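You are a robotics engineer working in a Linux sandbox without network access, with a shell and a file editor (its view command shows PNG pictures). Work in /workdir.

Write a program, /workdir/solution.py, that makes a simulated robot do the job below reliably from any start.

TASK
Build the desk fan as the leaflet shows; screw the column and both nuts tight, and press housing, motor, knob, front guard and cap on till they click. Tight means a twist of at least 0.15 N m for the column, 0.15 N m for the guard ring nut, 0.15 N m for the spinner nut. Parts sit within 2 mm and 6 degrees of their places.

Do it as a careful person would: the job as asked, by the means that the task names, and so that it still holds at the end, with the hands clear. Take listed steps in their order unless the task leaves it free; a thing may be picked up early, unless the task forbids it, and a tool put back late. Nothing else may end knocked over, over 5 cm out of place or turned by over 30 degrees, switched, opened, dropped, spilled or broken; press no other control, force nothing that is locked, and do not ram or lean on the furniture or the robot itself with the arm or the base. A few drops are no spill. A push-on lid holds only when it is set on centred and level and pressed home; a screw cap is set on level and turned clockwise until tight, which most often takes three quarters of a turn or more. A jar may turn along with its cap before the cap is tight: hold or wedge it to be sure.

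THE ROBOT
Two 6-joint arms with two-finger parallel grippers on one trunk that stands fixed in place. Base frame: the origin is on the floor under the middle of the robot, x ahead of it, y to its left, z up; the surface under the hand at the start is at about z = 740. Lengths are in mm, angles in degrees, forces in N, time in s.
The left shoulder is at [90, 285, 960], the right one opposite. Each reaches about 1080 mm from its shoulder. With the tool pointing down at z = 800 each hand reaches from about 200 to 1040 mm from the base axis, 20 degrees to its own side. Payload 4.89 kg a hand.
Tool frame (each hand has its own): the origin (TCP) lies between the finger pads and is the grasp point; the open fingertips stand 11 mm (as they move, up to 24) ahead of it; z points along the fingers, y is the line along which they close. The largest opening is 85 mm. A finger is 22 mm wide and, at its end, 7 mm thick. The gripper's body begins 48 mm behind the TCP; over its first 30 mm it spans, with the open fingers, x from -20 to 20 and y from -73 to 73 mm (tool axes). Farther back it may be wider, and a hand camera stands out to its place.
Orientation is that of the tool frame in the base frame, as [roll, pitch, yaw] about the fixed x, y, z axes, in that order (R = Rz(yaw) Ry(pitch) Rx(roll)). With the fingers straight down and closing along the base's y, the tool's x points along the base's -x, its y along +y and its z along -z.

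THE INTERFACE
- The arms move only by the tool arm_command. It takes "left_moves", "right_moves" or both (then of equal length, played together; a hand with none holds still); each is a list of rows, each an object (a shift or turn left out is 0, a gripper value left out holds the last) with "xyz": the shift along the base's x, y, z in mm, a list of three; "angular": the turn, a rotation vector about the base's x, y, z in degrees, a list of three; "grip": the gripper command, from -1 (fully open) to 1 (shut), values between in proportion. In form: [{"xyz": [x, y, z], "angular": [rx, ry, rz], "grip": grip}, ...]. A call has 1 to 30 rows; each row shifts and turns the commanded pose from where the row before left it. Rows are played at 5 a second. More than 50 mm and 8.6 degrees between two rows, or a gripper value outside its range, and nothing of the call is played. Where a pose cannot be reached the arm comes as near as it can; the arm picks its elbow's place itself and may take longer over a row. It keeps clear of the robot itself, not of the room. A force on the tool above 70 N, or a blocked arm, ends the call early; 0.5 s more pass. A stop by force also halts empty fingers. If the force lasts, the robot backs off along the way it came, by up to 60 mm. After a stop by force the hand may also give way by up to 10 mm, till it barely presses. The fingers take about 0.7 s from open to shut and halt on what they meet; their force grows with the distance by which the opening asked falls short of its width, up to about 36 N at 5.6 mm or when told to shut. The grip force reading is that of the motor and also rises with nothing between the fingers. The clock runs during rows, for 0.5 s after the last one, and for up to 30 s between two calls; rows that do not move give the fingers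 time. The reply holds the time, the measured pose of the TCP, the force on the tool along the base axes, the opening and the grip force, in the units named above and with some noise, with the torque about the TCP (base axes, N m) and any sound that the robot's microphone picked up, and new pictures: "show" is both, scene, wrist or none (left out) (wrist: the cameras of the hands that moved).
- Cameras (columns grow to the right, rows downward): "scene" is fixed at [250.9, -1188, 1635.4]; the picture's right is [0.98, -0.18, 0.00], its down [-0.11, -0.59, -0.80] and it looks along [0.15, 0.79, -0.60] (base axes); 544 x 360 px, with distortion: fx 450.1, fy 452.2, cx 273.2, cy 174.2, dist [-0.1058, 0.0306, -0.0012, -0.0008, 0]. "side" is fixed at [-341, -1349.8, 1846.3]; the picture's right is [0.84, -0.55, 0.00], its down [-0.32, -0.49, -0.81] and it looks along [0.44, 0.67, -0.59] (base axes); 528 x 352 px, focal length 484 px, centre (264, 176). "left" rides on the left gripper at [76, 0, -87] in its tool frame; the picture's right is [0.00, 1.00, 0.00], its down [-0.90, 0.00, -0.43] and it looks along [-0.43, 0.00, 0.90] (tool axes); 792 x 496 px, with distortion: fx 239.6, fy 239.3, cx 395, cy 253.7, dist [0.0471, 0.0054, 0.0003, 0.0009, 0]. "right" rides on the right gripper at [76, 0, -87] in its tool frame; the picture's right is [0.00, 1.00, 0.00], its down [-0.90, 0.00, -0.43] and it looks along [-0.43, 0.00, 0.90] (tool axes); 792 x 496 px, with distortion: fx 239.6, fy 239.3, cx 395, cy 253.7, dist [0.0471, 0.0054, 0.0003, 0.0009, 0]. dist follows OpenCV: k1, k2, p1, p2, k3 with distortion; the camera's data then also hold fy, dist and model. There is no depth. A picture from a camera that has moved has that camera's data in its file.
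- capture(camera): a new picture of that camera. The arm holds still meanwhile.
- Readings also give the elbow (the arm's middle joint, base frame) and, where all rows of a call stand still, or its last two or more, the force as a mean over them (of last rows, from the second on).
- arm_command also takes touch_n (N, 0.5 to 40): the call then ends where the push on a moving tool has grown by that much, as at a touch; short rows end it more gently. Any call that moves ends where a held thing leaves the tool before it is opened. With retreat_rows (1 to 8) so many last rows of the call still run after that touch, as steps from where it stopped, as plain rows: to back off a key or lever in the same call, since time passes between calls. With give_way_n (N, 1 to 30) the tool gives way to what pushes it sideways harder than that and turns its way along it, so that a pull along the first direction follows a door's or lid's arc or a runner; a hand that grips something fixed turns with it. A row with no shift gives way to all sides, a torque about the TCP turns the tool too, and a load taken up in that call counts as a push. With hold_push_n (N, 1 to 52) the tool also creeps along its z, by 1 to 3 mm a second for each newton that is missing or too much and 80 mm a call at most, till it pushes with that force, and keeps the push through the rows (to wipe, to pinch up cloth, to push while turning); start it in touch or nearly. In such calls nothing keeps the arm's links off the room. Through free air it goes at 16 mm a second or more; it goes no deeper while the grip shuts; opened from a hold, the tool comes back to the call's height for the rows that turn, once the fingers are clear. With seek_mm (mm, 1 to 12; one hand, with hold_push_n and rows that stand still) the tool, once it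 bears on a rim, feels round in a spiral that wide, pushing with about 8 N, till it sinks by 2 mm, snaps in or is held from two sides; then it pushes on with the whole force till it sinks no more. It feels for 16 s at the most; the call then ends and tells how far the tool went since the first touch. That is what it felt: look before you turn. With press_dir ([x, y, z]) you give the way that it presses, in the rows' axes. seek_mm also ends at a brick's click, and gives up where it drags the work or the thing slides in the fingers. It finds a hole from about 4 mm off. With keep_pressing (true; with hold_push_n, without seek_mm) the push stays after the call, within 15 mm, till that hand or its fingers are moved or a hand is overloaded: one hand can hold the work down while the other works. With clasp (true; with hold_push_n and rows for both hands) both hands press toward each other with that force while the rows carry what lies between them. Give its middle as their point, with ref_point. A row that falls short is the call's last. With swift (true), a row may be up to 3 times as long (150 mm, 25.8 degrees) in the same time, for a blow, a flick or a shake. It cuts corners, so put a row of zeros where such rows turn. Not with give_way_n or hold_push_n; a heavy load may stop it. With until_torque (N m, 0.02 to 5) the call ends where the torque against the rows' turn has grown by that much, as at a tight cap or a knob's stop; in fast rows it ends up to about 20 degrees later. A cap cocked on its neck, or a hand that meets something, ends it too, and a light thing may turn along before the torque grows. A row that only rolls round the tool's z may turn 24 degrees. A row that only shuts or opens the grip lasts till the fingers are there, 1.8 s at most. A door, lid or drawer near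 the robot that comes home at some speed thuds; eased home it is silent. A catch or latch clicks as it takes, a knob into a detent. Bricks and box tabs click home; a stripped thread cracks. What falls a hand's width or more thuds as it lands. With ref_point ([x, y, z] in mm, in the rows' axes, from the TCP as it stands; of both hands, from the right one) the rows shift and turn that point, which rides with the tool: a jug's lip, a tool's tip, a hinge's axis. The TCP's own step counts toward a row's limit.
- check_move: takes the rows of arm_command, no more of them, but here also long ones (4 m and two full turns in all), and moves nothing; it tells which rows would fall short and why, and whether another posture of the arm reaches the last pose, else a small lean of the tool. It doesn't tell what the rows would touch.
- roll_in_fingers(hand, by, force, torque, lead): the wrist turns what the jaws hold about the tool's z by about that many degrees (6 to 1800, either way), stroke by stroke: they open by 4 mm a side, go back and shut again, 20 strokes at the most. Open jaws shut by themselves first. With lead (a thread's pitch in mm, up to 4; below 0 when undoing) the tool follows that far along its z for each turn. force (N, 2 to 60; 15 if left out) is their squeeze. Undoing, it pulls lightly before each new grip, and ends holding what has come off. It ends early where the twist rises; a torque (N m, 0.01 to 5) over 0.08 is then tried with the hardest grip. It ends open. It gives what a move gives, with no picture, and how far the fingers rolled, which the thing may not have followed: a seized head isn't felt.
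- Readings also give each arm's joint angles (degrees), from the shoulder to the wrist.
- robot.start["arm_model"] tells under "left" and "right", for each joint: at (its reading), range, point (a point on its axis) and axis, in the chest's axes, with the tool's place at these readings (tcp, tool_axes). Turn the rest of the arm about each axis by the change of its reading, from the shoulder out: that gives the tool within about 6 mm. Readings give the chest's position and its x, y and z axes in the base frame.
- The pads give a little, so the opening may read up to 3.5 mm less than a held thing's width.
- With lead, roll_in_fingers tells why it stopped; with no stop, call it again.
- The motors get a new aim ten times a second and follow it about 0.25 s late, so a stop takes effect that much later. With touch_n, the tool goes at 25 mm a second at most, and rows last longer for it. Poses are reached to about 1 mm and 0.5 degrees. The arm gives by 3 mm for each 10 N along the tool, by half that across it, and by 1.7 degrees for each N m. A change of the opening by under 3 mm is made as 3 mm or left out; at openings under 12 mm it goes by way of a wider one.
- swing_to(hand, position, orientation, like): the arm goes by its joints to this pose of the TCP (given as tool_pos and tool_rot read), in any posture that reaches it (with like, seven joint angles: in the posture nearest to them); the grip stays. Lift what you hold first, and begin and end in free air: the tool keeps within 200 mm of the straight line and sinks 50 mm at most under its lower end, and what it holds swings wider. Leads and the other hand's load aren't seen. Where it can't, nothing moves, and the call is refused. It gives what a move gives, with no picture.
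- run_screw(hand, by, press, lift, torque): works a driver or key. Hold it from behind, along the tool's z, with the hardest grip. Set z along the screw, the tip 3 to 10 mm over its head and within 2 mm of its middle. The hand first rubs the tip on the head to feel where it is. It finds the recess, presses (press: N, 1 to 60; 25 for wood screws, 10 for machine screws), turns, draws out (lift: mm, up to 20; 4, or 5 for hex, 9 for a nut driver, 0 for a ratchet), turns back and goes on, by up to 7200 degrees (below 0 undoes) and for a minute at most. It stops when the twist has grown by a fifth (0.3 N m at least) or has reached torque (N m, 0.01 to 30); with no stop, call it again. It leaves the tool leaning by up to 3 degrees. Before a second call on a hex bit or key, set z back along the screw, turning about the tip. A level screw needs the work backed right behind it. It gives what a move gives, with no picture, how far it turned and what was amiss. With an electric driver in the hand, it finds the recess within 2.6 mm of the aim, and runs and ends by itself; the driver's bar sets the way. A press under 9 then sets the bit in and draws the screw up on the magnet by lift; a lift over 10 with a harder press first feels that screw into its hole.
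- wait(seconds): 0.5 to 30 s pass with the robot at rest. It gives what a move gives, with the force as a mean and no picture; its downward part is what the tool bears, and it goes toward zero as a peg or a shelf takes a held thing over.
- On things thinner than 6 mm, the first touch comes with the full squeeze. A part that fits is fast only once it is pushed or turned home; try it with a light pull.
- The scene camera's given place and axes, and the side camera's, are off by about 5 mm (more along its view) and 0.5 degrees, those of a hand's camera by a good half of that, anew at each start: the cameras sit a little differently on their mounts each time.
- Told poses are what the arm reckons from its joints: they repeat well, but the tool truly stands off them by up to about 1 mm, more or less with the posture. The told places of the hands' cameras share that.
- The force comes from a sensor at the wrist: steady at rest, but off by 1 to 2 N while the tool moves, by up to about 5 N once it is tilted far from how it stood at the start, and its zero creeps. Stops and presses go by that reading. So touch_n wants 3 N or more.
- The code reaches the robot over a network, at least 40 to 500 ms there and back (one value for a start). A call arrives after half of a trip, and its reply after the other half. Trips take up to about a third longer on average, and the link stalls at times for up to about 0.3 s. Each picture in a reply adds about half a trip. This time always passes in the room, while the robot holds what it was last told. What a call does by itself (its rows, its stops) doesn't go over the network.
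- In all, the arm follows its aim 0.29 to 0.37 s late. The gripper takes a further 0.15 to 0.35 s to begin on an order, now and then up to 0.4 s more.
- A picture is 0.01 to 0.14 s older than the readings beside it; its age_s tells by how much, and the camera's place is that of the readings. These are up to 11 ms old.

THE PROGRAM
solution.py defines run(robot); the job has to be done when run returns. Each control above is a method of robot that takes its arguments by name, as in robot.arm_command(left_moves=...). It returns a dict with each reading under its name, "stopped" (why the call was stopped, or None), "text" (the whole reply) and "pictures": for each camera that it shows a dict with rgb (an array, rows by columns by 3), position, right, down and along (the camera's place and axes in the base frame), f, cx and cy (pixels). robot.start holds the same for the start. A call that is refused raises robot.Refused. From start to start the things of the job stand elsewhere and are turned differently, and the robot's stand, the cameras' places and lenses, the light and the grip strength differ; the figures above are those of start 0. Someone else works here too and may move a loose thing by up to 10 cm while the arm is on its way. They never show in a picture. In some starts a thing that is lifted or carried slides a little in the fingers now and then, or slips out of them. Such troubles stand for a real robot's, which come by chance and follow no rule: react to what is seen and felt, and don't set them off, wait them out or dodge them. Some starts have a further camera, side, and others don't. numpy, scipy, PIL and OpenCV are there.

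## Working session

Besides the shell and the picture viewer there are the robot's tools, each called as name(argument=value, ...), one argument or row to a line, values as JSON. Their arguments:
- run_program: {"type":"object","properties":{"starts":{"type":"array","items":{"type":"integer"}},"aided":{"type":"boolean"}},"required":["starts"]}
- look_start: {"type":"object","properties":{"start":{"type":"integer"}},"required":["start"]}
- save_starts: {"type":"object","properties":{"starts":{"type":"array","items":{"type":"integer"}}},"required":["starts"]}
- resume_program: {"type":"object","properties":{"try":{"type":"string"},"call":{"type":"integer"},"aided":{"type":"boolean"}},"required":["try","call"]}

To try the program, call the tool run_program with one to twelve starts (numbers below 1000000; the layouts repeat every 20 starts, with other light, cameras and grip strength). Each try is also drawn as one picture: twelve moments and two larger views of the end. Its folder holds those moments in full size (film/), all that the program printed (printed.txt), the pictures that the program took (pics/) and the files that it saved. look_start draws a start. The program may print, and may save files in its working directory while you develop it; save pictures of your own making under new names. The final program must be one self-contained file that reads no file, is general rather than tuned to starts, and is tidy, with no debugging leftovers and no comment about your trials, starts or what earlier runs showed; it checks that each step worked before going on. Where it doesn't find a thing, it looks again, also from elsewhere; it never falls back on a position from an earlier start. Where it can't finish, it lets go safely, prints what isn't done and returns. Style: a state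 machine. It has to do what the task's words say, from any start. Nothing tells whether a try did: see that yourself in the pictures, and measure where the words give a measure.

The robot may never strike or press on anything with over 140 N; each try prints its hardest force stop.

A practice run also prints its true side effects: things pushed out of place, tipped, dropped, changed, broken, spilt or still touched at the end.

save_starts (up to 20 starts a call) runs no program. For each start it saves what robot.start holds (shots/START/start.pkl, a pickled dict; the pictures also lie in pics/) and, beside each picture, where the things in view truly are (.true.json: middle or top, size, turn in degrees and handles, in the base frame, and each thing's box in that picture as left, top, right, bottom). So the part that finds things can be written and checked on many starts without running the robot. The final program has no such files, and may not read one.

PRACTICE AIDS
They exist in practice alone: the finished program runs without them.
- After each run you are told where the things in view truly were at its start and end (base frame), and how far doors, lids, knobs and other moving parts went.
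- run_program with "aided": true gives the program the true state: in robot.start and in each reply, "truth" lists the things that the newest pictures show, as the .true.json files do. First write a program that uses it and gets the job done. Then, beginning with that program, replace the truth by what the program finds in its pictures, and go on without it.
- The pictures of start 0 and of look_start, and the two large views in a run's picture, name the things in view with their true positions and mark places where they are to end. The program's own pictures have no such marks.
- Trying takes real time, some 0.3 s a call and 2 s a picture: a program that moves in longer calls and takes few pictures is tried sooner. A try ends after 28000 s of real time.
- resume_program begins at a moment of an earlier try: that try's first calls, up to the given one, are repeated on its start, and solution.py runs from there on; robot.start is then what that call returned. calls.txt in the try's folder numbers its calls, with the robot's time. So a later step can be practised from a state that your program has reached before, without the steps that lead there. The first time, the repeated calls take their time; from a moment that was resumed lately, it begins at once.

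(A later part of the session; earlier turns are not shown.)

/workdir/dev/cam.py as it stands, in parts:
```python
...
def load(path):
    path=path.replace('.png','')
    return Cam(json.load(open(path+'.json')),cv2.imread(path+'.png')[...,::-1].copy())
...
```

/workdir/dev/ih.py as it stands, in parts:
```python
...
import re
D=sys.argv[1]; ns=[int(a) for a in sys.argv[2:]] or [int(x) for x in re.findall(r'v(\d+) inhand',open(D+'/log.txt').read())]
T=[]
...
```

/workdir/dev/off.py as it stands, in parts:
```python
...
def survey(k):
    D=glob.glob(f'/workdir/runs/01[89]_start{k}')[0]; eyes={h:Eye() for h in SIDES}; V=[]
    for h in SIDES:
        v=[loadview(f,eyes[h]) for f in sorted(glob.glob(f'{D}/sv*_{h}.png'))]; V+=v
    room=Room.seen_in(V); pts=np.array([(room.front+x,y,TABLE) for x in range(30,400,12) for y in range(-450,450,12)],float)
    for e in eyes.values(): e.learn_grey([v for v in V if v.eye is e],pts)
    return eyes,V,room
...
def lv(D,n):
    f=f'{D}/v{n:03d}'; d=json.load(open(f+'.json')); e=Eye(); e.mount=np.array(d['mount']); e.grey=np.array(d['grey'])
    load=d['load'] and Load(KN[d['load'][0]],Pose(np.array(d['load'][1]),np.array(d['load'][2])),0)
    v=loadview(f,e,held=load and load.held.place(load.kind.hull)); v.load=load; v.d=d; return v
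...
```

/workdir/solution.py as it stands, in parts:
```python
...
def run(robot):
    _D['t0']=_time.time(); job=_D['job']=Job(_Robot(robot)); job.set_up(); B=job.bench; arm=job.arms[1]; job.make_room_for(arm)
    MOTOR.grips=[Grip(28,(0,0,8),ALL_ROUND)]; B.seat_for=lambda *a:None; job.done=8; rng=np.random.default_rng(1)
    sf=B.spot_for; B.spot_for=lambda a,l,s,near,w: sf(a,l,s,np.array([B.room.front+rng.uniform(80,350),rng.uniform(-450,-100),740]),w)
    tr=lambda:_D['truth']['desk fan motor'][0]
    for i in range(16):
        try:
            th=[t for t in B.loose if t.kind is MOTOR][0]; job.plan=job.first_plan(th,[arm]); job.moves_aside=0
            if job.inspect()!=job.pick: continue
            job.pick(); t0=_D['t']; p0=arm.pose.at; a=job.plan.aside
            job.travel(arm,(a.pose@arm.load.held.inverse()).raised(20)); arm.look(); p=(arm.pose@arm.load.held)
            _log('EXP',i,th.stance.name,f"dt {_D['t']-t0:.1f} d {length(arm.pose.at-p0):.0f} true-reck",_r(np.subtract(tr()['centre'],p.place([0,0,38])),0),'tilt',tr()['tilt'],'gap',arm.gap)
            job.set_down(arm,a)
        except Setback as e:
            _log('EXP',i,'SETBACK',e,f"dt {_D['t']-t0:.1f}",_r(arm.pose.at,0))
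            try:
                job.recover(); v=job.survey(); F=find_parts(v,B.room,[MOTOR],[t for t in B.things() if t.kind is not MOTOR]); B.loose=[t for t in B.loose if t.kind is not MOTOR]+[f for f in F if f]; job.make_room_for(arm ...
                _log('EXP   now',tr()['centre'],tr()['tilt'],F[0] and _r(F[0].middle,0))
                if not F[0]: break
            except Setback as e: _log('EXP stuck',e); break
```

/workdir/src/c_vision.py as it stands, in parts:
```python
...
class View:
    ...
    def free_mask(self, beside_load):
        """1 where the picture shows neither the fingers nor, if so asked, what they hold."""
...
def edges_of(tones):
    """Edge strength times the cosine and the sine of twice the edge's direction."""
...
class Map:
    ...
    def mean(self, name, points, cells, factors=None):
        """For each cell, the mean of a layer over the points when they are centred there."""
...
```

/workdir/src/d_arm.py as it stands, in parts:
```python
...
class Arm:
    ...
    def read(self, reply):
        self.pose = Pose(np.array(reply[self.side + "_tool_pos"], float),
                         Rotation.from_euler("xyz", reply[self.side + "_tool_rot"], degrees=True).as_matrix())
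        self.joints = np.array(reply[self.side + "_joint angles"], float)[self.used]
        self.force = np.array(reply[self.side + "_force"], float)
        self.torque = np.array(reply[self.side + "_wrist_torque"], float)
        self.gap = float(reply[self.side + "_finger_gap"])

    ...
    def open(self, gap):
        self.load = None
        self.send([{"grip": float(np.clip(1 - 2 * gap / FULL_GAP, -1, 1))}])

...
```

run_program(
  starts=[1,2,4],
  aided=true,
)

```text
start 1: the program ran to its end; ended at 595 s after 284 calls; force stops 0; side effects: none; picture: runs/023_start1/film.png
truly, at the start (base frame, mm): desk fan base middle [701.0, 28.0, 769.0], turned -95.0 degrees; ballast weight middle [764.0, -129.0, 751.0], turned 37.0 degrees; ballast weight middle [642.0, 143.0, 751.0], turned 68.0 degrees; battery pack middle [678.0, 192.0, 751.0], turned 8.0 degrees; speed switch middle [901.0, 126.0, 759.0], turned -167.0 degrees; base cover middle [803.0, 183.0, 755.0], turned -94.0 degrees; rear guard middle [843.0, 384.0, 760.0], turned -101.0 degrees; propeller middle [870.0, -145.0, 752.0], turned 180.0 degrees; column middle [637.0, 376.0, 773.0], turned -112.0 degrees; speed knob middle [915.0, 58.0, 747.0], turned -88.0 degrees; motor housing middle [675.0, -122.0, 770.0], turned -69.0 degrees; desk fan motor middle [598.0, -94.0, 778.0], turned -62.0 degrees; guard ring nut middle [604.0, -258.0, 746.0], turned -97.0 degrees; spinner nut middle [641.0, -328.0, 749.0], turned -133.0 degrees; front guard middle [782.0, -297.0, 767.0], turned -87.0 degrees; hub cap middle [902.0, -31.0, 747.0], turned -93.0 degrees
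truly, at the end (base frame, mm): desk fan base middle [701.0, 28.0, 769.0], turned -95.0 degrees; ballast weight middle [764.0, -129.0, 751.0], turned 37.0 degrees; ballast weight middle [642.0, 143.0, 751.0], turned 68.0 degrees; battery pack middle [678.0, 192.0, 751.0], turned 8.0 degrees; speed switch middle [901.0, 126.0, 759.0], turned -167.0 degrees; base cover middle [803.0, 183.0, 755.0], turned -94.0 degrees; rear guard middle [843.0, 384.0, 760.0], turned -101.0 degrees; propeller middle [870.0, -145.0, 752.0], turned 180.0 degrees; column middle [637.0, 376.0, 773.0], turned -112.0 degrees; speed knob middle [915.0, 58.0, 747.0], turned -88.0 degrees; motor housing middle [734.0, -142.0, 770.0], turned -71.0 degrees; desk fan motor middle [561.0, -180.0, 778.0], turned -59.0 degrees; guard ring nut middle [604.0, -258.0, 746.0], turned -97.0 degrees; spinner nut middle [641.0, -328.0, 749.0], turned -133.0 degrees; front guard middle [782.0, -297.0, 767.0], turned -87.0 degrees; hub cap middle [902.0, -31.0, 747.0], turned -93.0 degrees

start 2: the program ran to its end; ended at 558 s after 254 calls; force stops 0; side effects: none; picture: runs/023_start2/film.png
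truly, at the start (base frame, mm): desk fan base middle [649.0, -10.0, 769.0], turned -82.0 degrees; ballast weight middle [559.0, 289.0, 751.0], turned 79.0 degrees; ballast weight middle [590.0, 101.0, 751.0], turned 131.0 degrees; battery pack middle [666.0, 387.0, 751.0], turned -70.0 degrees; speed switch middle [525.0, 67.0, 759.0], turned 105.0 degrees; base cover middle [706.0, 144.0, 755.0], turned -89.0 degrees; rear guard middle [785.0, 332.0, 760.0], turned -95.0 degrees; propeller middle [672.0, -194.0, 752.0], turned 122.0 degrees; column middle [642.0, 300.0, 754.0], turned 143.0 degrees; speed knob middle [759.0, 33.0, 747.0], turned -86.0 degrees; motor housing middle [525.0, -88.0, 770.0], turned -67.0 degrees; desk fan motor middle [472.0, -223.0, 778.0], turned -60.0 degrees; guard ring nut middle [534.0, -328.0, 746.0], turned -101.0 degrees; spinner nut middle [547.0, -398.0, 749.0], turned -75.0 degrees; front guard middle [708.0, -386.0, 767.0], turned -113.0 degrees; hub cap middle [769.0, -61.0, 747.0], turned -86.0 degrees
truly, at the end (base frame, mm): desk fan base middle [649.0, -10.0, 769.0], turned -82.0 degrees; ballast weight middle [559.0, 289.0, 751.0], turned 79.0 degrees; ballast weight middle [590.0, 101.0, 751.0], turned 131.0 degrees; battery pack middle [666.0, 387.0, 751.0], turned -70.0 degrees; speed switch middle [525.0, 67.0, 759.0], turned 105.0 degrees; base cover middle [706.0, 144.0, 755.0], turned -89.0 degrees; rear guard middle [785.0, 332.0, 760.0], turned -95.0 degrees; propeller middle [672.0, -194.0, 752.0], turned 122.0 degrees; column middle [642.0, 300.0, 754.0], turned 143.0 degrees; speed knob middle [759.0, 33.0, 747.0], turned -86.0 degrees; motor housing middle [525.0, -88.0, 770.0], turned -67.0 degrees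; desk fan motor middle [562.0, -241.0, 778.0], turned -55.0 degrees; guard ring nut middle [534.0, -328.0, 746.0], turned -101.0 degrees; spinner nut middle [547.0, -398.0, 749.0], turned -75.0 degrees; front guard middle [708.0, -386.0, 767.0], turned -113.0 degrees; hub cap middle [769.0, -61.0, 747.0], turned -86.0 degrees

start 4: the program ran to its end; ended at 553 s after 260 calls; force stops 0; side effects: df motor is still touched; picture: runs/023_start4/film.png
truly, at the start (base frame, mm): desk fan base middle [637.0, -18.0, 769.0], turned -91.0 degrees; ballast weight middle [474.0, 297.0, 751.0], turned 77.0 degrees; ballast weight middle [530.0, 120.0, 751.0], turned 151.0 degrees; battery pack middle [604.0, 383.0, 751.0], turned 21.0 degrees; speed switch middle [539.0, 29.0, 759.0], turned 152.0 degrees; base cover middle [686.0, 142.0, 755.0], turned -98.0 degrees; rear guard middle [739.0, 364.0, 760.0], turned -71.0 degrees; propeller middle [750.0, -171.0, 752.0], turned 162.0 degrees; column middle [544.0, 350.0, 754.0], turned -96.0 degrees; speed knob middle [738.0, -31.0, 747.0], turned -96.0 degrees; motor housing middle [523.0, -150.0, 770.0], turned -142.0 degrees; desk fan motor middle [644.0, -216.0, 778.0], turned -111.0 degrees; guard ring nut middle [557.0, -288.0, 746.0], turned -74.0 degrees; spinner nut middle [476.0, -292.0, 749.0], turned -121.0 degrees; front guard middle [774.0, -370.0, 767.0], turned -147.0 degrees; hub cap middle [799.0, -33.0, 747.0], turned -80.0 degrees
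truly, at the end (base frame, mm): desk fan base middle [637.0, -18.0, 769.0], turned -91.0 degrees; ballast weight middle [474.0, 297.0, 751.0], turned 77.0 degrees; ballast weight middle [530.0, 120.0, 751.0], turned 151.0 degrees; battery pack middle [604.0, 383.0, 751.0], turned 21.0 degrees; speed switch middle [539.0, 29.0, 759.0], turned 152.0 degrees; base cover middle [686.0, 142.0, 755.0], turned -98.0 degrees; rear guard middle [739.0, 364.0, 760.0], turned -71.0 degrees; propeller middle [750.0, -171.0, 752.0], turned 162.0 degrees; column middle [544.0, 350.0, 754.0], turned -96.0 degrees; speed knob middle [738.0, -31.0, 747.0], turned -96.0 degrees; motor housing middle [523.0, -150.0, 770.0], turned -142.0 degrees; desk fan motor middle [529.0, -480.0, 778.0], turned -112.0 degrees; guard ring nut middle [557.0, -288.0, 746.0], turned -74.0 degrees; spinner nut middle [476.0, -292.0, 749.0], turned -121.0 degrees; front guard middle [713.0, -354.0, 767.0], turned -150.0 degrees; hub cap middle [799.0, -33.0, 747.0], turned -80.0 degrees
```

```bash
cd /workdir; for s in 1 2 4; do echo "== $s"; grep EXP runs/023_start$s/log.txt | sed -E 's/EXP //; s/true-reck //; s/, /,/g; s/\.0//g; s/-0([],])/0\1/g; s/upright //' | cut -c1-100; done
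```

```text
== 1
0 dt 3 d 61 [0,0,0] tilt 0 gap 27.6
1 dt 5.6 d 324 [1,0,0] tilt 0 gap 27.6
2 dt 2.8 d 49 [1,1,0] tilt 0 gap 27.6
3 dt 2.5 d 20 [0,0,0] tilt 1 gap 27.6
4 dt 2.5 d 20 [1,1,0] tilt 1 gap 27.6
5 dt 5 d 287 [0,0,0] tilt 0 gap 27.6
6 dt 5 d 287 [0,0,0] tilt 0 gap 27.6
7 dt 2.8 d 49 [0,0,-1] tilt 0 gap 27.6
8 dt 6.8 d 323 [0,0,0] tilt 0 gap 27.6
9 dt 5.6 d 323 [0,0,0] tilt 0 gap 27.6
10 dt 2.6 d 20 [0,0,0] tilt 0 gap 27.6
11 SETBACK the motor slipped out of the fingers dt 2.2 [691,-349,809]
  now [691,-349,778] 0 [690,-348,740]
12 dt 4.4 d 214 [1,0,0] tilt 1 gap 27.6
13 dt 4.8 d 261 [1,0,0] tilt 0 gap 27.6
14 dt 3 d 62 [1,-1,0] tilt 0 gap 27.6
15 dt 5.6 d 289 [0,0,0] tilt 0 gap 27.6
== 2
0 dt 3.2 d 76 [-1,-1,0] tilt 0 gap 27.5
1 dt 3 d 49 [0,-1,1] tilt 0 gap 27.3
2 dt 2.7 d 20 [-1,-1,0] tilt 0 gap 27.3
3 dt 2.7 d 21 [-1,-1,-1] tilt 0 gap 27.3
4 dt 4.5 d 173 [0,-1,1] tilt 0 gap 27.3
5 dt 5 d 198 [0,0,0] tilt 0 gap 27.3
6 dt 5 d 288 [-1,-1,0] tilt 0 gap 27.3
7 dt 2.7 d 20 [-1,-1,0] tilt 0 gap 27.3
8 dt 5 d 286 [0,-1,0] tilt 0 gap 27.5
9 dt 5.1 d 288 [-1,-1,-3] tilt 0 gap 27.3
10 dt 2.7 d 20 [-2,0,0] tilt 0 gap 27.3
11 dt 4.6 d 243 [0,-1,0] tilt 0 gap 27.5
12 dt 2.8 d 20 [-1,-1,0] tilt 1 gap 27.5
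13 dt 5.4 d 243 [-1,-1,1] tilt 1 gap 27.5
14 dt 5.2 d 241 [0,-1,0] tilt 1 gap 27.5
15 dt 2.8 d 20 [0,-1,0] tilt 0 gap 27.5
== 4
0 dt 2.7 d 30 [-1,-1,0] tilt 0 gap 27.9
1 dt 2.8 d 49 [-1,0,0] tilt 0 gap 27.9
1 SETBACK the place on the table is not free dt 5.9 [662,-280,789]
  now [642,-439,778] 0 [642,-440,740]
2 dt 3.3 d 87 [-1,-1,0] tilt 0 gap 27.9
3 dt 2.9 d 45 [-2,0,0] tilt 1 gap 27.9
4 dt 3.3 d 82 [-1,0,0] tilt 0 gap 27.9
5 dt 2.7 d 20 [-1,0,0] tilt 0 gap 27.9
6 dt 3.3 d 82 [-1,0,0] tilt 0 gap 27.9
7 dt 3.3 d 84 [-1,0,0] tilt 0 gap 27.9
8 dt 3.4 d 102 [-2,0,-1] tilt 0 gap 27.9
9 dt 3.5 d 103 [-1,0,0] tilt 0 gap 27.9
10 dt 2.6 d 20 [0,0,0] tilt 1 gap 27.9
11 dt 3.3 d 83 [-1,0,0] tilt 0 gap 27.9
12 dt 5.1 d 30 [-9,0,-21] tilt 6 gap 27.9
12 SETBACK the place on the table is not free dt 8.1 [562,-380,786]
stuck the place on the table is not free
```

```bash
cd /workdir/dev; cat > sl.py <<'E'
from off import *
import re,collections
def level_edges(view):
    return np.maximum(-edges_of(np.log(view.image[100:400,150:640]+8))[0],0)
def slide(a,b,fake=0):
    mask=(a.free_mask(False)>cv2.erode(a.free_mask(True),np.ones((1,1),np.uint8)))[100:400,150:640]
    ea,eb=level_edges(a),level_edges(b)
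    if fake: eb=np.roll(eb,fake,0)
    ea=(ea-ea[mask].mean())*mask
    return np.array([(ea*np.roll(eb,-s,0)).sum() for s in range(-16,17)])/(ea*ea).sum()
R=collections.defaultdict(list)
for D in sum([sorted(glob.glob('/workdir/runs/'+p+'*')) for p in sys.argv[1:]],[]):
    ns=[int(x) for x in re.findall(r'v(\d+) inhand',open(D+'/log.txt').read())]
    for n,m in zip(ns,ns[1:]):
        if m-n>2: continue
        a,b=lv(D,n),lv(D,m)
        if not a.load or not b.load or a.tool.at[2]>b.tool.at[2]-5: continue
        c=slide(a,b); k=np.argmax(c)-16; R[a.load.kind.name].append((k,c[15:18].max(),np.r_[c[:14],c[19:]].max(),D[-10:],m))
for k,v in R.items():
    print(k[-8:],len(v),collections.Counter(int(x[0]) for x in v).most_common(),'peak min %.2f'%min(x[1] for x in v),'ratio max %.2f'%sorted(x[2]/max(x[1],.01) for x in v)[-1],[(x[3],x[4],int(x[0]),round(float(x[1]),2),round(float(x[2]),2)) for x in v if abs(x[0])>1][:4])
E
python3 sl.py 020 021 022; python3 -c "
import json;d=json.load(open('/workdir/runs/022_start4/v045.json'));print(d['truth']['ballast weight'][1])"
```

```text
t weight 26 [(0, 24), (-2, 1), (-1, 1)] peak min 0.31 ratio max 1.20 [('022_start2', 28, -2, 0.31, 0.37)]
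d switch 9 [(0, 9)] peak min 0.57 ratio max 0.56 []
ery pack 11 [(0, 11)] peak min 0.52 ratio max 0.25 []
se cover 7 [(0, 7)] peak min 0.60 ratio max 0.35 []
eed knob 8 [(0, 8)] peak min 0.32 ratio max 0.37 []
column 7 [(0, 6), (-8, 1)] peak min 0.05 ratio max 10.16 [('022_start3', 148, -8, 0.05, 0.48)]
 housing 5 [(0, 5)] peak min 0.62 ratio max 0.29 []
motor 6 [(0, 6)] peak min 0.65 ratio max 0.24 []
ar guard 5 [(0, 4), (-1, 1)] peak min 0.60 ratio max 0.34 []
ring nut 4 [(0, 4)] peak min 0.57 ratio max 0.41 []
ropeller 4 [(0, 4)] peak min 0.41 ratio max 0.15 []
nner nut 4 [(0, 3), (-1, 1)] peak min 0.42 ratio max 0.96 []
nt guard 4 [(0, 4)] peak min 0.60 ratio max 0.28 []
hub cap 3 [(0, 2), (-1, 1)] peak min 0.41 ratio max 0.29 []
{'name': 'ballast weight', 'centre': [554.0, 106.0, 748.0], 'size': [16.0, 56.0, 22.0], 'yaw': -31.0, 'tilt': 90, 'foot_top_z': [740.0, 756.0]}
```

```bash
cd /workdir && wc -l src/* dev/* && cat src/a_geometry.py src/b_parts.py
```

```text
    80 src/a_geometry.py
   296 src/b_parts.py
   409 src/c_vision.py
   153 src/d_arm.py
   230 src/e_plan.py
   343 src/f_job.py
    12 dev/build.sh
    19 dev/c.py
    57 dev/cam.py
    19 dev/e1.py
    10 dev/e10.py
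     7 dev/e11.py
     6 dev/e12.py
    12 dev/e13.py
    11 dev/e14.py
     9 dev/e15.py
    12 dev/e16.py
    26 dev/e2.py
    30 dev/e3.py
    32 dev/e4.py
    20 dev/e5.py
    29 dev/e6.py
    27 dev/e7.py
    28 dev/e8.py
    10 dev/e9.py
     9 dev/fv.py
     8 dev/ih.py
    19 dev/lay.py
     3 dev/lg.sh
    32 dev/lib0.py
    38 dev/lib1.py
    48 dev/lib2.py
     8 dev/lt.py
    44 dev/m2.py
    22 dev/meas.py
     8 dev/mos.py
    37 dev/off.py
     7 dev/p.py
    29 dev/pl.py
    31 dev/rb.py
    35 dev/rl.py
    22 dev/s1.py
    22 dev/sheet.py
    20 dev/sl.py
     3 dev/sum.sh
    20 dev/t.py
    79 dev/z_debug.py
  2431 total
"""Builds the desk fan of the leaflet with two arms and their hand cameras.

Lengths are in mm, angles in degrees, forces in N; places are in the base frame.
A part's own frame has its origin in the middle of its foot and z up, as it sits in the fan.
"""
from dataclasses import dataclass, field
from itertools import islice, product

import cv2
import numpy as np
from scipy.spatial.transform import Rotation

TABLE = 740.0
UP = np.array([0.0, 0.0, 1.0])
FINGERS_DOWN = np.diag([-1.0, 1.0, -1.0])
CAMERA_IN_TOOL = np.array([76.0, 0.0, -87.0])
FULL_GAP = 85.0
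SIDES = ("left", "right")


# ---------------------------------------------------------------- geometry

def turn(vector):
    """Rotation matrix of a rotation vector in degrees."""
    return cv2.Rodrigues(np.radians(np.asarray(vector, float)))[0]


def turn_z(angle):
    return turn([0.0, 0.0, angle])


def rotation_vector(matrix):
    return Rotation.from_matrix(matrix).as_rotvec(degrees=True)


def wrap(angle, period=360.0):
    return (angle + period / 2) % period - period / 2


def length(vector):
    return float(np.linalg.norm(vector))


def tip_ahead(gap):
    """How far the fingertips stand ahead of the TCP at this opening."""
    return float(np.interp(gap, [0, 9, 16, 28, 45, 56, 70, 85],
                           [24.1, 24.6, 24.8, 24.1, 22.3, 19.9, 16.6, 11.1]))


@dataclass(frozen=True)
class Pose:
    at: np.ndarray
    axes: np.ndarray

    def __matmul__(self, other):
        return Pose(self.place(other.at), self.axes @ other.axes)

    def place(self, points):
        return np.asarray(points, float) @ self.axes.T + self.at

    def local(self, points):
        return (np.asarray(points, float) - self.at) @ self.axes

    def inverse(self):
        return Pose(-self.at @ self.axes, self.axes.T)

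    def shifted(self, shift):
        return Pose(self.at + shift, self.axes)

    def raised(self, height):
        return self.shifted(height * UP)

    def spun(self, angle):
        return Pose(self.at, turn_z(angle) @ self.axes)


def upright(x, y, z, yaw=0.0):
    return Pose(np.array([x, y, z], float), turn_z(yaw))


# ---------------------------------------------------------------- the parts

# An outline's points lie on a plain edge, on the ridge of a thin wall, or on the top or the foot
# of an outer wall. A top is used where its wall faces away from the camera, a foot where it faces it.
EDGE, RIDGE, TOP, FOOT = range(4)


@dataclass(frozen=True)
class Outline:
    """Points with tangents (anticlockwise from above) along the lines that a part shows."""
    points: np.ndarray
    tangents: np.ndarray
    roles: np.ndarray

    def __add__(self, other):
        return Outline(np.vstack([self.points, other.points]),
                       np.vstack([self.tangents, other.tangents]),
                       np.concatenate([self.roles, other.roles]))

    def placed(self, pose):
        return Outline(pose.place(self.points), self.tangents @ pose.axes.T, self.roles)

    def only(self, chosen):
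        return Outline(self.points[chosen], self.tangents[chosen], self.roles[chosen])


def circle(radius, z, role=EDGE, y=0.0, count=None):
    angles = np.linspace(0, 2 * np.pi, count or int(np.clip(2.6 * radius, 12, 90)), endpoint=False)
    cos, sin = np.cos(angles), np.sin(angles)
    return Outline(np.c_[radius * cos, y + radius * sin, np.full_like(cos, z)],
                   np.c_[-sin, cos, 0 * cos], np.full(len(cos), role))


def line(start, end, role=EDGE):
    start, end = np.array(start, float), np.array(end, float)
    span = length(end - start)
    steps = np.linspace(2, span - 2, int(np.clip(span / 2.2, 3, 16)))
    tangent = (end - start) / span
    return Outline(start + steps[:, None] * tangent, np.tile(tangent, (len(steps), 1)),
                   np.full(len(steps), role))


def rectangle(size_x, size_y, z, role=EDGE):
    corners = [(i * size_x / 2, j * size_y / 2, z) for i, j in ((1, 1), (-1, 1), (-1, -1), (1, -1))]
    return joined(line(corners[k - 1], corners[k], role) for k in range(4))


def drum(radius, low, high):
    return circle(radius, high, TOP) + circle(radius, low, FOOT)


def box(size_x, size_y, high):
    return rectangle(size_x, size_y, high, TOP) + rectangle(size_x, size_y, 0, FOOT)


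def joined(outlines):
    first, *rest = outlines
    return sum(rest, first)


@dataclass(frozen=True)
class Block:
    """An upright box (half sizes a, b) or cylinder (radius) between two heights."""
    low: float
    high: float
    radius: float = 0.0
    a: float = 0.0
    b: float = 0.0
    x: float = 0.0
    y: float = 0.0

    def distance(self, points):
        x, y = np.abs(points[..., 0] - self.x) - self.a, np.abs(points[..., 1] - self.y) - self.b
        across = np.hypot(np.maximum(x, 0), np.maximum(y, 0)) + np.minimum(np.maximum(x, y), 0) - self.radius
        along = np.maximum(points[..., 2] - self.high, self.low - points[..., 2])
        return np.hypot(np.maximum(across, 0), np.maximum(along, 0)) + np.minimum(np.maximum(across, along), 0)

    def rims(self):
        """Points round the bottom and the top."""
        if self.radius:
            angles = np.linspace(0, 2 * np.pi, 24 if self.radius > 40 else 12, endpoint=False)
            ring = self.radius * np.c_[np.cos(angles), np.sin(angles)]
        else:
            ring = np.array(list(product((-self.a, 0, self.a), (-self.b, 0, self.b))))
        return np.vstack([np.c_[ring + (self.x, self.y), np.full(len(ring), z)] for z in (self.low, self.high)])

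    def placed(self, pose):
        """The block at an upright pose that is turned by a multiple of 90 degrees."""
        a, b, _ = np.abs(pose.axes @ (self.a, self.b, 0))
        return Block(self.low + pose.at[2], self.high + pose.at[2], self.radius, a, b, *pose.at[:2])


@dataclass(frozen=True)
class Grip:
    """Fingers from above that close along the part's y, their tips centred on a point of it."""
    width: float
    tips: tuple
    spins: tuple = (0,)     # the turns about the part's z at which it serves
    floor: float = 0.0      # the height of what lies under the fingertips


ALL_ROUND = tuple(range(0, 360, 15))


@dataclass(frozen=True)
class Stance:
    """One way in which a part rests on the table, and how it looks then (in its own frame)."""
    name: str
    rest: Pose
    outline: Outline
    filled: np.ndarray      # points that show the part's colour
    empty: np.ndarray       # points that do not
    period: float           # the turn after which it looks the same; 0 if it is round


@dataclass(eq=False)
class Kind:
    name: str
    colour: str
    blocks: list
    outline: Outline
    filled: Outline
    empty: Outline
    grips: list = ()        # the first is the one for fitting it
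    period: float = 0.0
    rolls: bool = False     # whether it can rest on its side
    stances: list = field(init=False)

    def __post_init__(self):
        self.hull = np.vstack([block.rims() for block in self.blocks])
        self.height = max(block.high for block in self.blocks)
        self.reach = np.linalg.norm(self.hull[:, :2], axis=1).max()
        self.stances = [Stance("upright", upright(0, 0, 0), self.outline, self.filled.points,
                               self.empty.points, self.period)]
        if self.rolls:
            self.stances.append(self.lying_round())

    def lying_round(self):
        """On its side, with its own -x up."""
        body = self.blocks[0]
        sides = [line((0, s * b.radius, b.low), (0, s * b.radius, b.high))
                 for b in self.blocks for s in (-1, 1) if b.high - b.low > 6]
        ends = [circle(body.radius, z) for z in (body.low, body.high)]
        ends = [end.only(end.points[:, 0] < -0.4 * body.radius) for end in ends]
        filled = [(-0.8 * body.radius, y * body.radius, z) for y in (-0.5, 0, 0.5)
                  for z in np.linspace(3, body.high - 3, 6)]
        filled += [(-0.8 * b.radius, 0, z) for b in self.blocks[1:] if b.radius > 5
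                   for z in np.linspace(b.low + 4, b.high - 2, 6)]
        empty = [(0, s * (b.radius + 5), z) for b in self.blocks for s in (-1, 1)
                 for z in np.linspace(b.low + 3, b.high - 1, 4)]
        empty += [(0, y, z) for y in (-5, 0, 5) for z in (-7, self.height + 6)]
        rest = Pose(np.array([-body.high / 2, 0, body.radius]), turn([0, 90, 0]))
        return Stance("lying", rest, joined(sides + ends), np.array(filled), np.array(empty), 360)


WEIGHT = Kind("ballast weight", "grey", [Block(0, 22, a=8, b=28)],
              box(16, 56, 22), rectangle(8, 48, 22), rectangle(30, 70, 22),
              [Grip(56, (-3, 0, 13)), Grip(16, (0, 0, 8), (90,))], 180)
SWITCH = Kind("speed switch", "black", [Block(0, 22, a=10, b=10), Block(22, 39, 3)],
              box(20, 20, 21) + circle(2.5, 39, TOP), rectangle(15, 15, 22), rectangle(36, 36, 22),
              [Grip(20, (3, 0, 15))], 90)
BATTERY = Kind("battery pack", "blue", [Block(0, 22, a=10, b=17)],
               box(20, 34, 21), rectangle(14, 28, 22), rectangle(32, 46, 22),
               [Grip(34, (8, 0, 17)), Grip(20, (0, 0, 8), (90,)), Grip(34, (0, 0, 8))], 180)
COVER = Kind("base cover", "beige", [Block(0, 20, 62), Block(20, 30, 18.5)],
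             circle(62, 19.5, TOP) + circle(10.25, 30) + circle(4, 20, y=-36, count=30),
             circle(52, 20) + circle(26, 20), circle(68, 20) + circle(6, 30) + circle(2, 20, y=-36, count=50),
             [Grip(37, (0, 0, 22), ALL_ROUND, 20)], 360)
KNOB = Kind("speed knob", "teal", [Block(0, 15, 11)], drum(11, 0, 14.5), circle(7, 15), circle(16, 15),
            [Grip(22, (0, 0, 6), ALL_ROUND)], rolls=True)
COLUMN = Kind("column", "teal", [Block(0, 55, 14), Block(55, 66, 8)],
              drum(14, 0, 55), circle(11, 55) + circle(5, 66), circle(20, 55),
              [Grip(28, (0, 0, 36), ALL_ROUND)], rolls=True)
HOUSING = Kind("motor housing", "beige",
               [Block(0, 35, 15.5), Block(35, 43, 20), Block(43, 46, 28), Block(46, 60, 18)],
               drum(28, 43, 46) + circle(14.3, 60), circle(24, 46), circle(34, 46),
               [Grip(36, (0, 0, 48), ALL_ROUND, 46)])
MOTOR = Kind("motor", "brown", [Block(0, 36, 14), Block(36, 76, 2.5)],
             drum(13.4, 0, 36), circle(10, 36), circle(20, 36), [Grip(28, (0, 0, 29), ALL_ROUND)], rolls=True)
REAR_GUARD = Kind("rear guard", "beige", [Block(0, 26, 45), Block(12, 40, 74)],
                  circle(74, 34, TOP) + circle(31, 3) + circle(18.6, 3),
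                  circle(70.5, 40) + circle(25, 3), circle(81, 34) + circle(11, 3),
                  [Grip(7, (0, 70.5, 31), ALL_ROUND, 26)])
RING_NUT = Kind("guard ring nut", "teal", [Block(0, 13, 24.5)], drum(24.2, 0, 13) + circle(18.2, 13),
                circle(21.3, 13), circle(30, 13) + circle(9, 13) + circle(11, 13),
                [Grip(49, (0, 0, 3), ALL_ROUND)])
PROPELLER = Kind("propeller", "teal", [Block(0, 14, 58), Block(14, 24, 16)],
                 circle(15.5, 24, TOP) + circle(3, 24), circle(10, 24) + circle(38, 7), circle(66, 7),
                 [Grip(32, (0, 0, 17), ALL_ROUND, 14)])
SPINNER = Kind("spinner nut", "beige", [Block(0, 18, 13)], drum(13, 0, 14), circle(8, 18), circle(18, 18),
               [Grip(26, (0, 0, 6), ALL_ROUND)], rolls=True)
FRONT_GUARD = Kind("front guard", "beige", [Block(0, 42, 75), Block(42, 54, 19)],
                   drum(74.75, 0, 11) + circle(19, 54, TOP), circle(72.5, 11) + circle(14, 54) + circle(8, 54),
                   circle(81, 11), [Grip(38, (0, 0, 47), ALL_ROUND, 42)])
CAP = Kind("hub cap", "teal", [Block(0, 13, 22)], drum(21.9, 0, 11.5), circle(17, 13) + circle(8, 13),
           circle(27, 13), [Grip(44, (0, 0, 6), ALL_ROUND)])
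STRANGER = Kind("thing of another job", "yellow", [Block(0, 50, 32)], circle(25, 30), circle(15, 30), circle(35, 30))


@dataclass(frozen=True)
class Step:
    """One part's way into the fan. Heights are those of the part's foot above the table."""
    kind: Kind
    fixing: str             # "lay", "click" or "screw"
    entry: float            # above this it can touch nothing
    start: float            # where it rests before it is pressed or turned
    home: float
    radius: float = 0.0     # of a seat beside the fan's axis
    bearing: float = 0.0

    def seat(self, height):
        return upright(0, 0, height, self.bearing) @ upright(self.radius, 0, 0)


STEPS = [
    Step(WEIGHT, "lay", 13, 4, 4, 32, 0),
    Step(WEIGHT, "lay", 13, 4, 4, 32, 180),
    Step(SWITCH, "lay", 13, 4, 4, 36, -90),
    Step(BATTERY, "lay", 13, 4, 4, 33, 90),
    Step(COVER, "lay", 44, 14, 14),
    Step(KNOB, "click", 43, 35.5, 34, 36, -90),
    Step(COLUMN, "screw", 58, 47.3, 44),
    Step(HOUSING, "click", 110, 100.5, 99),
    Step(MOTOR, "click", 159, 133, 132),
    Step(REAR_GUARD, "lay", 170, 144, 144),
    Step(RING_NUT, "screw", 170, 157, 147),
    Step(PROPELLER, "lay", 208, 172, 172),
    Step(SPINNER, "screw", 208, 202, 196),
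    Step(FRONT_GUARD, "click", 186, 179.2, 178),
    Step(CAP, "click", 232, 224.3, 223.4),
]


def fan_after(count):
    """The fan as one part, when so many steps are done."""
    done = STEPS[:count]
    blocks = [Block(0, 20, 62), Block(20, 43, 10), Block(43, 58, 4)]
    blocks += [block.placed(step.seat(step.home)) for step in done for block in step.kind.blocks]
    post = circle(3.5, 58, TOP)
    if count < 5:
        pockets = [rectangle(2 * s.kind.blocks[0].a + 4.2, 2 * s.kind.blocks[0].b + 4.2, 12.2, RIDGE).placed(s.seat(0))
                   for s in STEPS[count:4]]
        tops = [s.kind.outline.only(s.kind.outline.roles == TOP).placed(s.seat(s.home)) for s in done]
        outline = joined([circle(62, 14, TOP), circle(54.7, 19.5), post] + pockets + tops)
        return Kind("fan", "beige", blocks, outline, circle(58, 19) + circle(14, 6), circle(68, 14), period=360)
    lid, bore, guard = circle(62, 33.5, TOP, count=60), circle(10.25, 44), circle(74, 178, TOP, count=60)
    motor, shaft = circle(13.4, 168, TOP), circle(2.5, 208, TOP)
    outline = [lid + bore + post + circle(2.5, 43, TOP, -36, 30),
               lid + bore + post + circle(11, 48.5, TOP, -36),
               lid + circle(14, 99, TOP),
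               lid + circle(14.3, 159),
               lid + motor + shaft,
               guard + motor + shaft,
               guard + circle(24.2, 160, TOP) + motor + shaft,
               guard + circle(15.5, 196, TOP) + shaft,
               guard + circle(13, 210, TOP),
               circle(74.75, 189, TOP) + circle(19, 232, TOP),
               circle(74.75, 189, TOP) + circle(21.9, 235, TOP)][count - 5]
    if count < 7:
        empty = circle(68, 34) + circle(2, 38, y=-36, count=60)
        return Kind("fan", "beige", blocks, outline, circle(54, 34), empty, period=360)
    if count < 10:
        return Kind("fan", "beige", blocks, outline, circle(54, 34), circle(68, 34))
    top, seat = done[-1].kind, done[-1].seat(done[-1].home)
    return Kind("fan", top.colour, blocks, outline, top.filled.placed(seat), top.empty.placed(seat))


@dataclass(eq=False)
class Thing:
    """A part at the place where it was last seen."""
    kind: Kind
    stance: Stance
    pose: Pose
    score: float = 0.0

    @property
    def middle(self):
        """The point of the table under its middle."""
        return (self.pose @ self.stance.rest.inverse()).at

    def distance(self, points):
        local = self.pose.local(points)
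        return np.min([block.distance(local) for block in self.kind.blocks], axis=0)

    def overlaps(self, other):
        """Whether the two would have to lie in one place."""
        if length(self.middle - other.middle) > 160:
            return False
        hulls = [cv2.convexHull(t.pose.place(t.kind.hull)[:, :2].astype(np.float32)) for t in (self, other)]
        return cv2.intersectConvexConvex(*hulls)[0] > 0.3 * min(map(cv2.contourArea, hulls))


def standing(kind, pose):
    return Thing(kind, kind.stances[0], pose)
```

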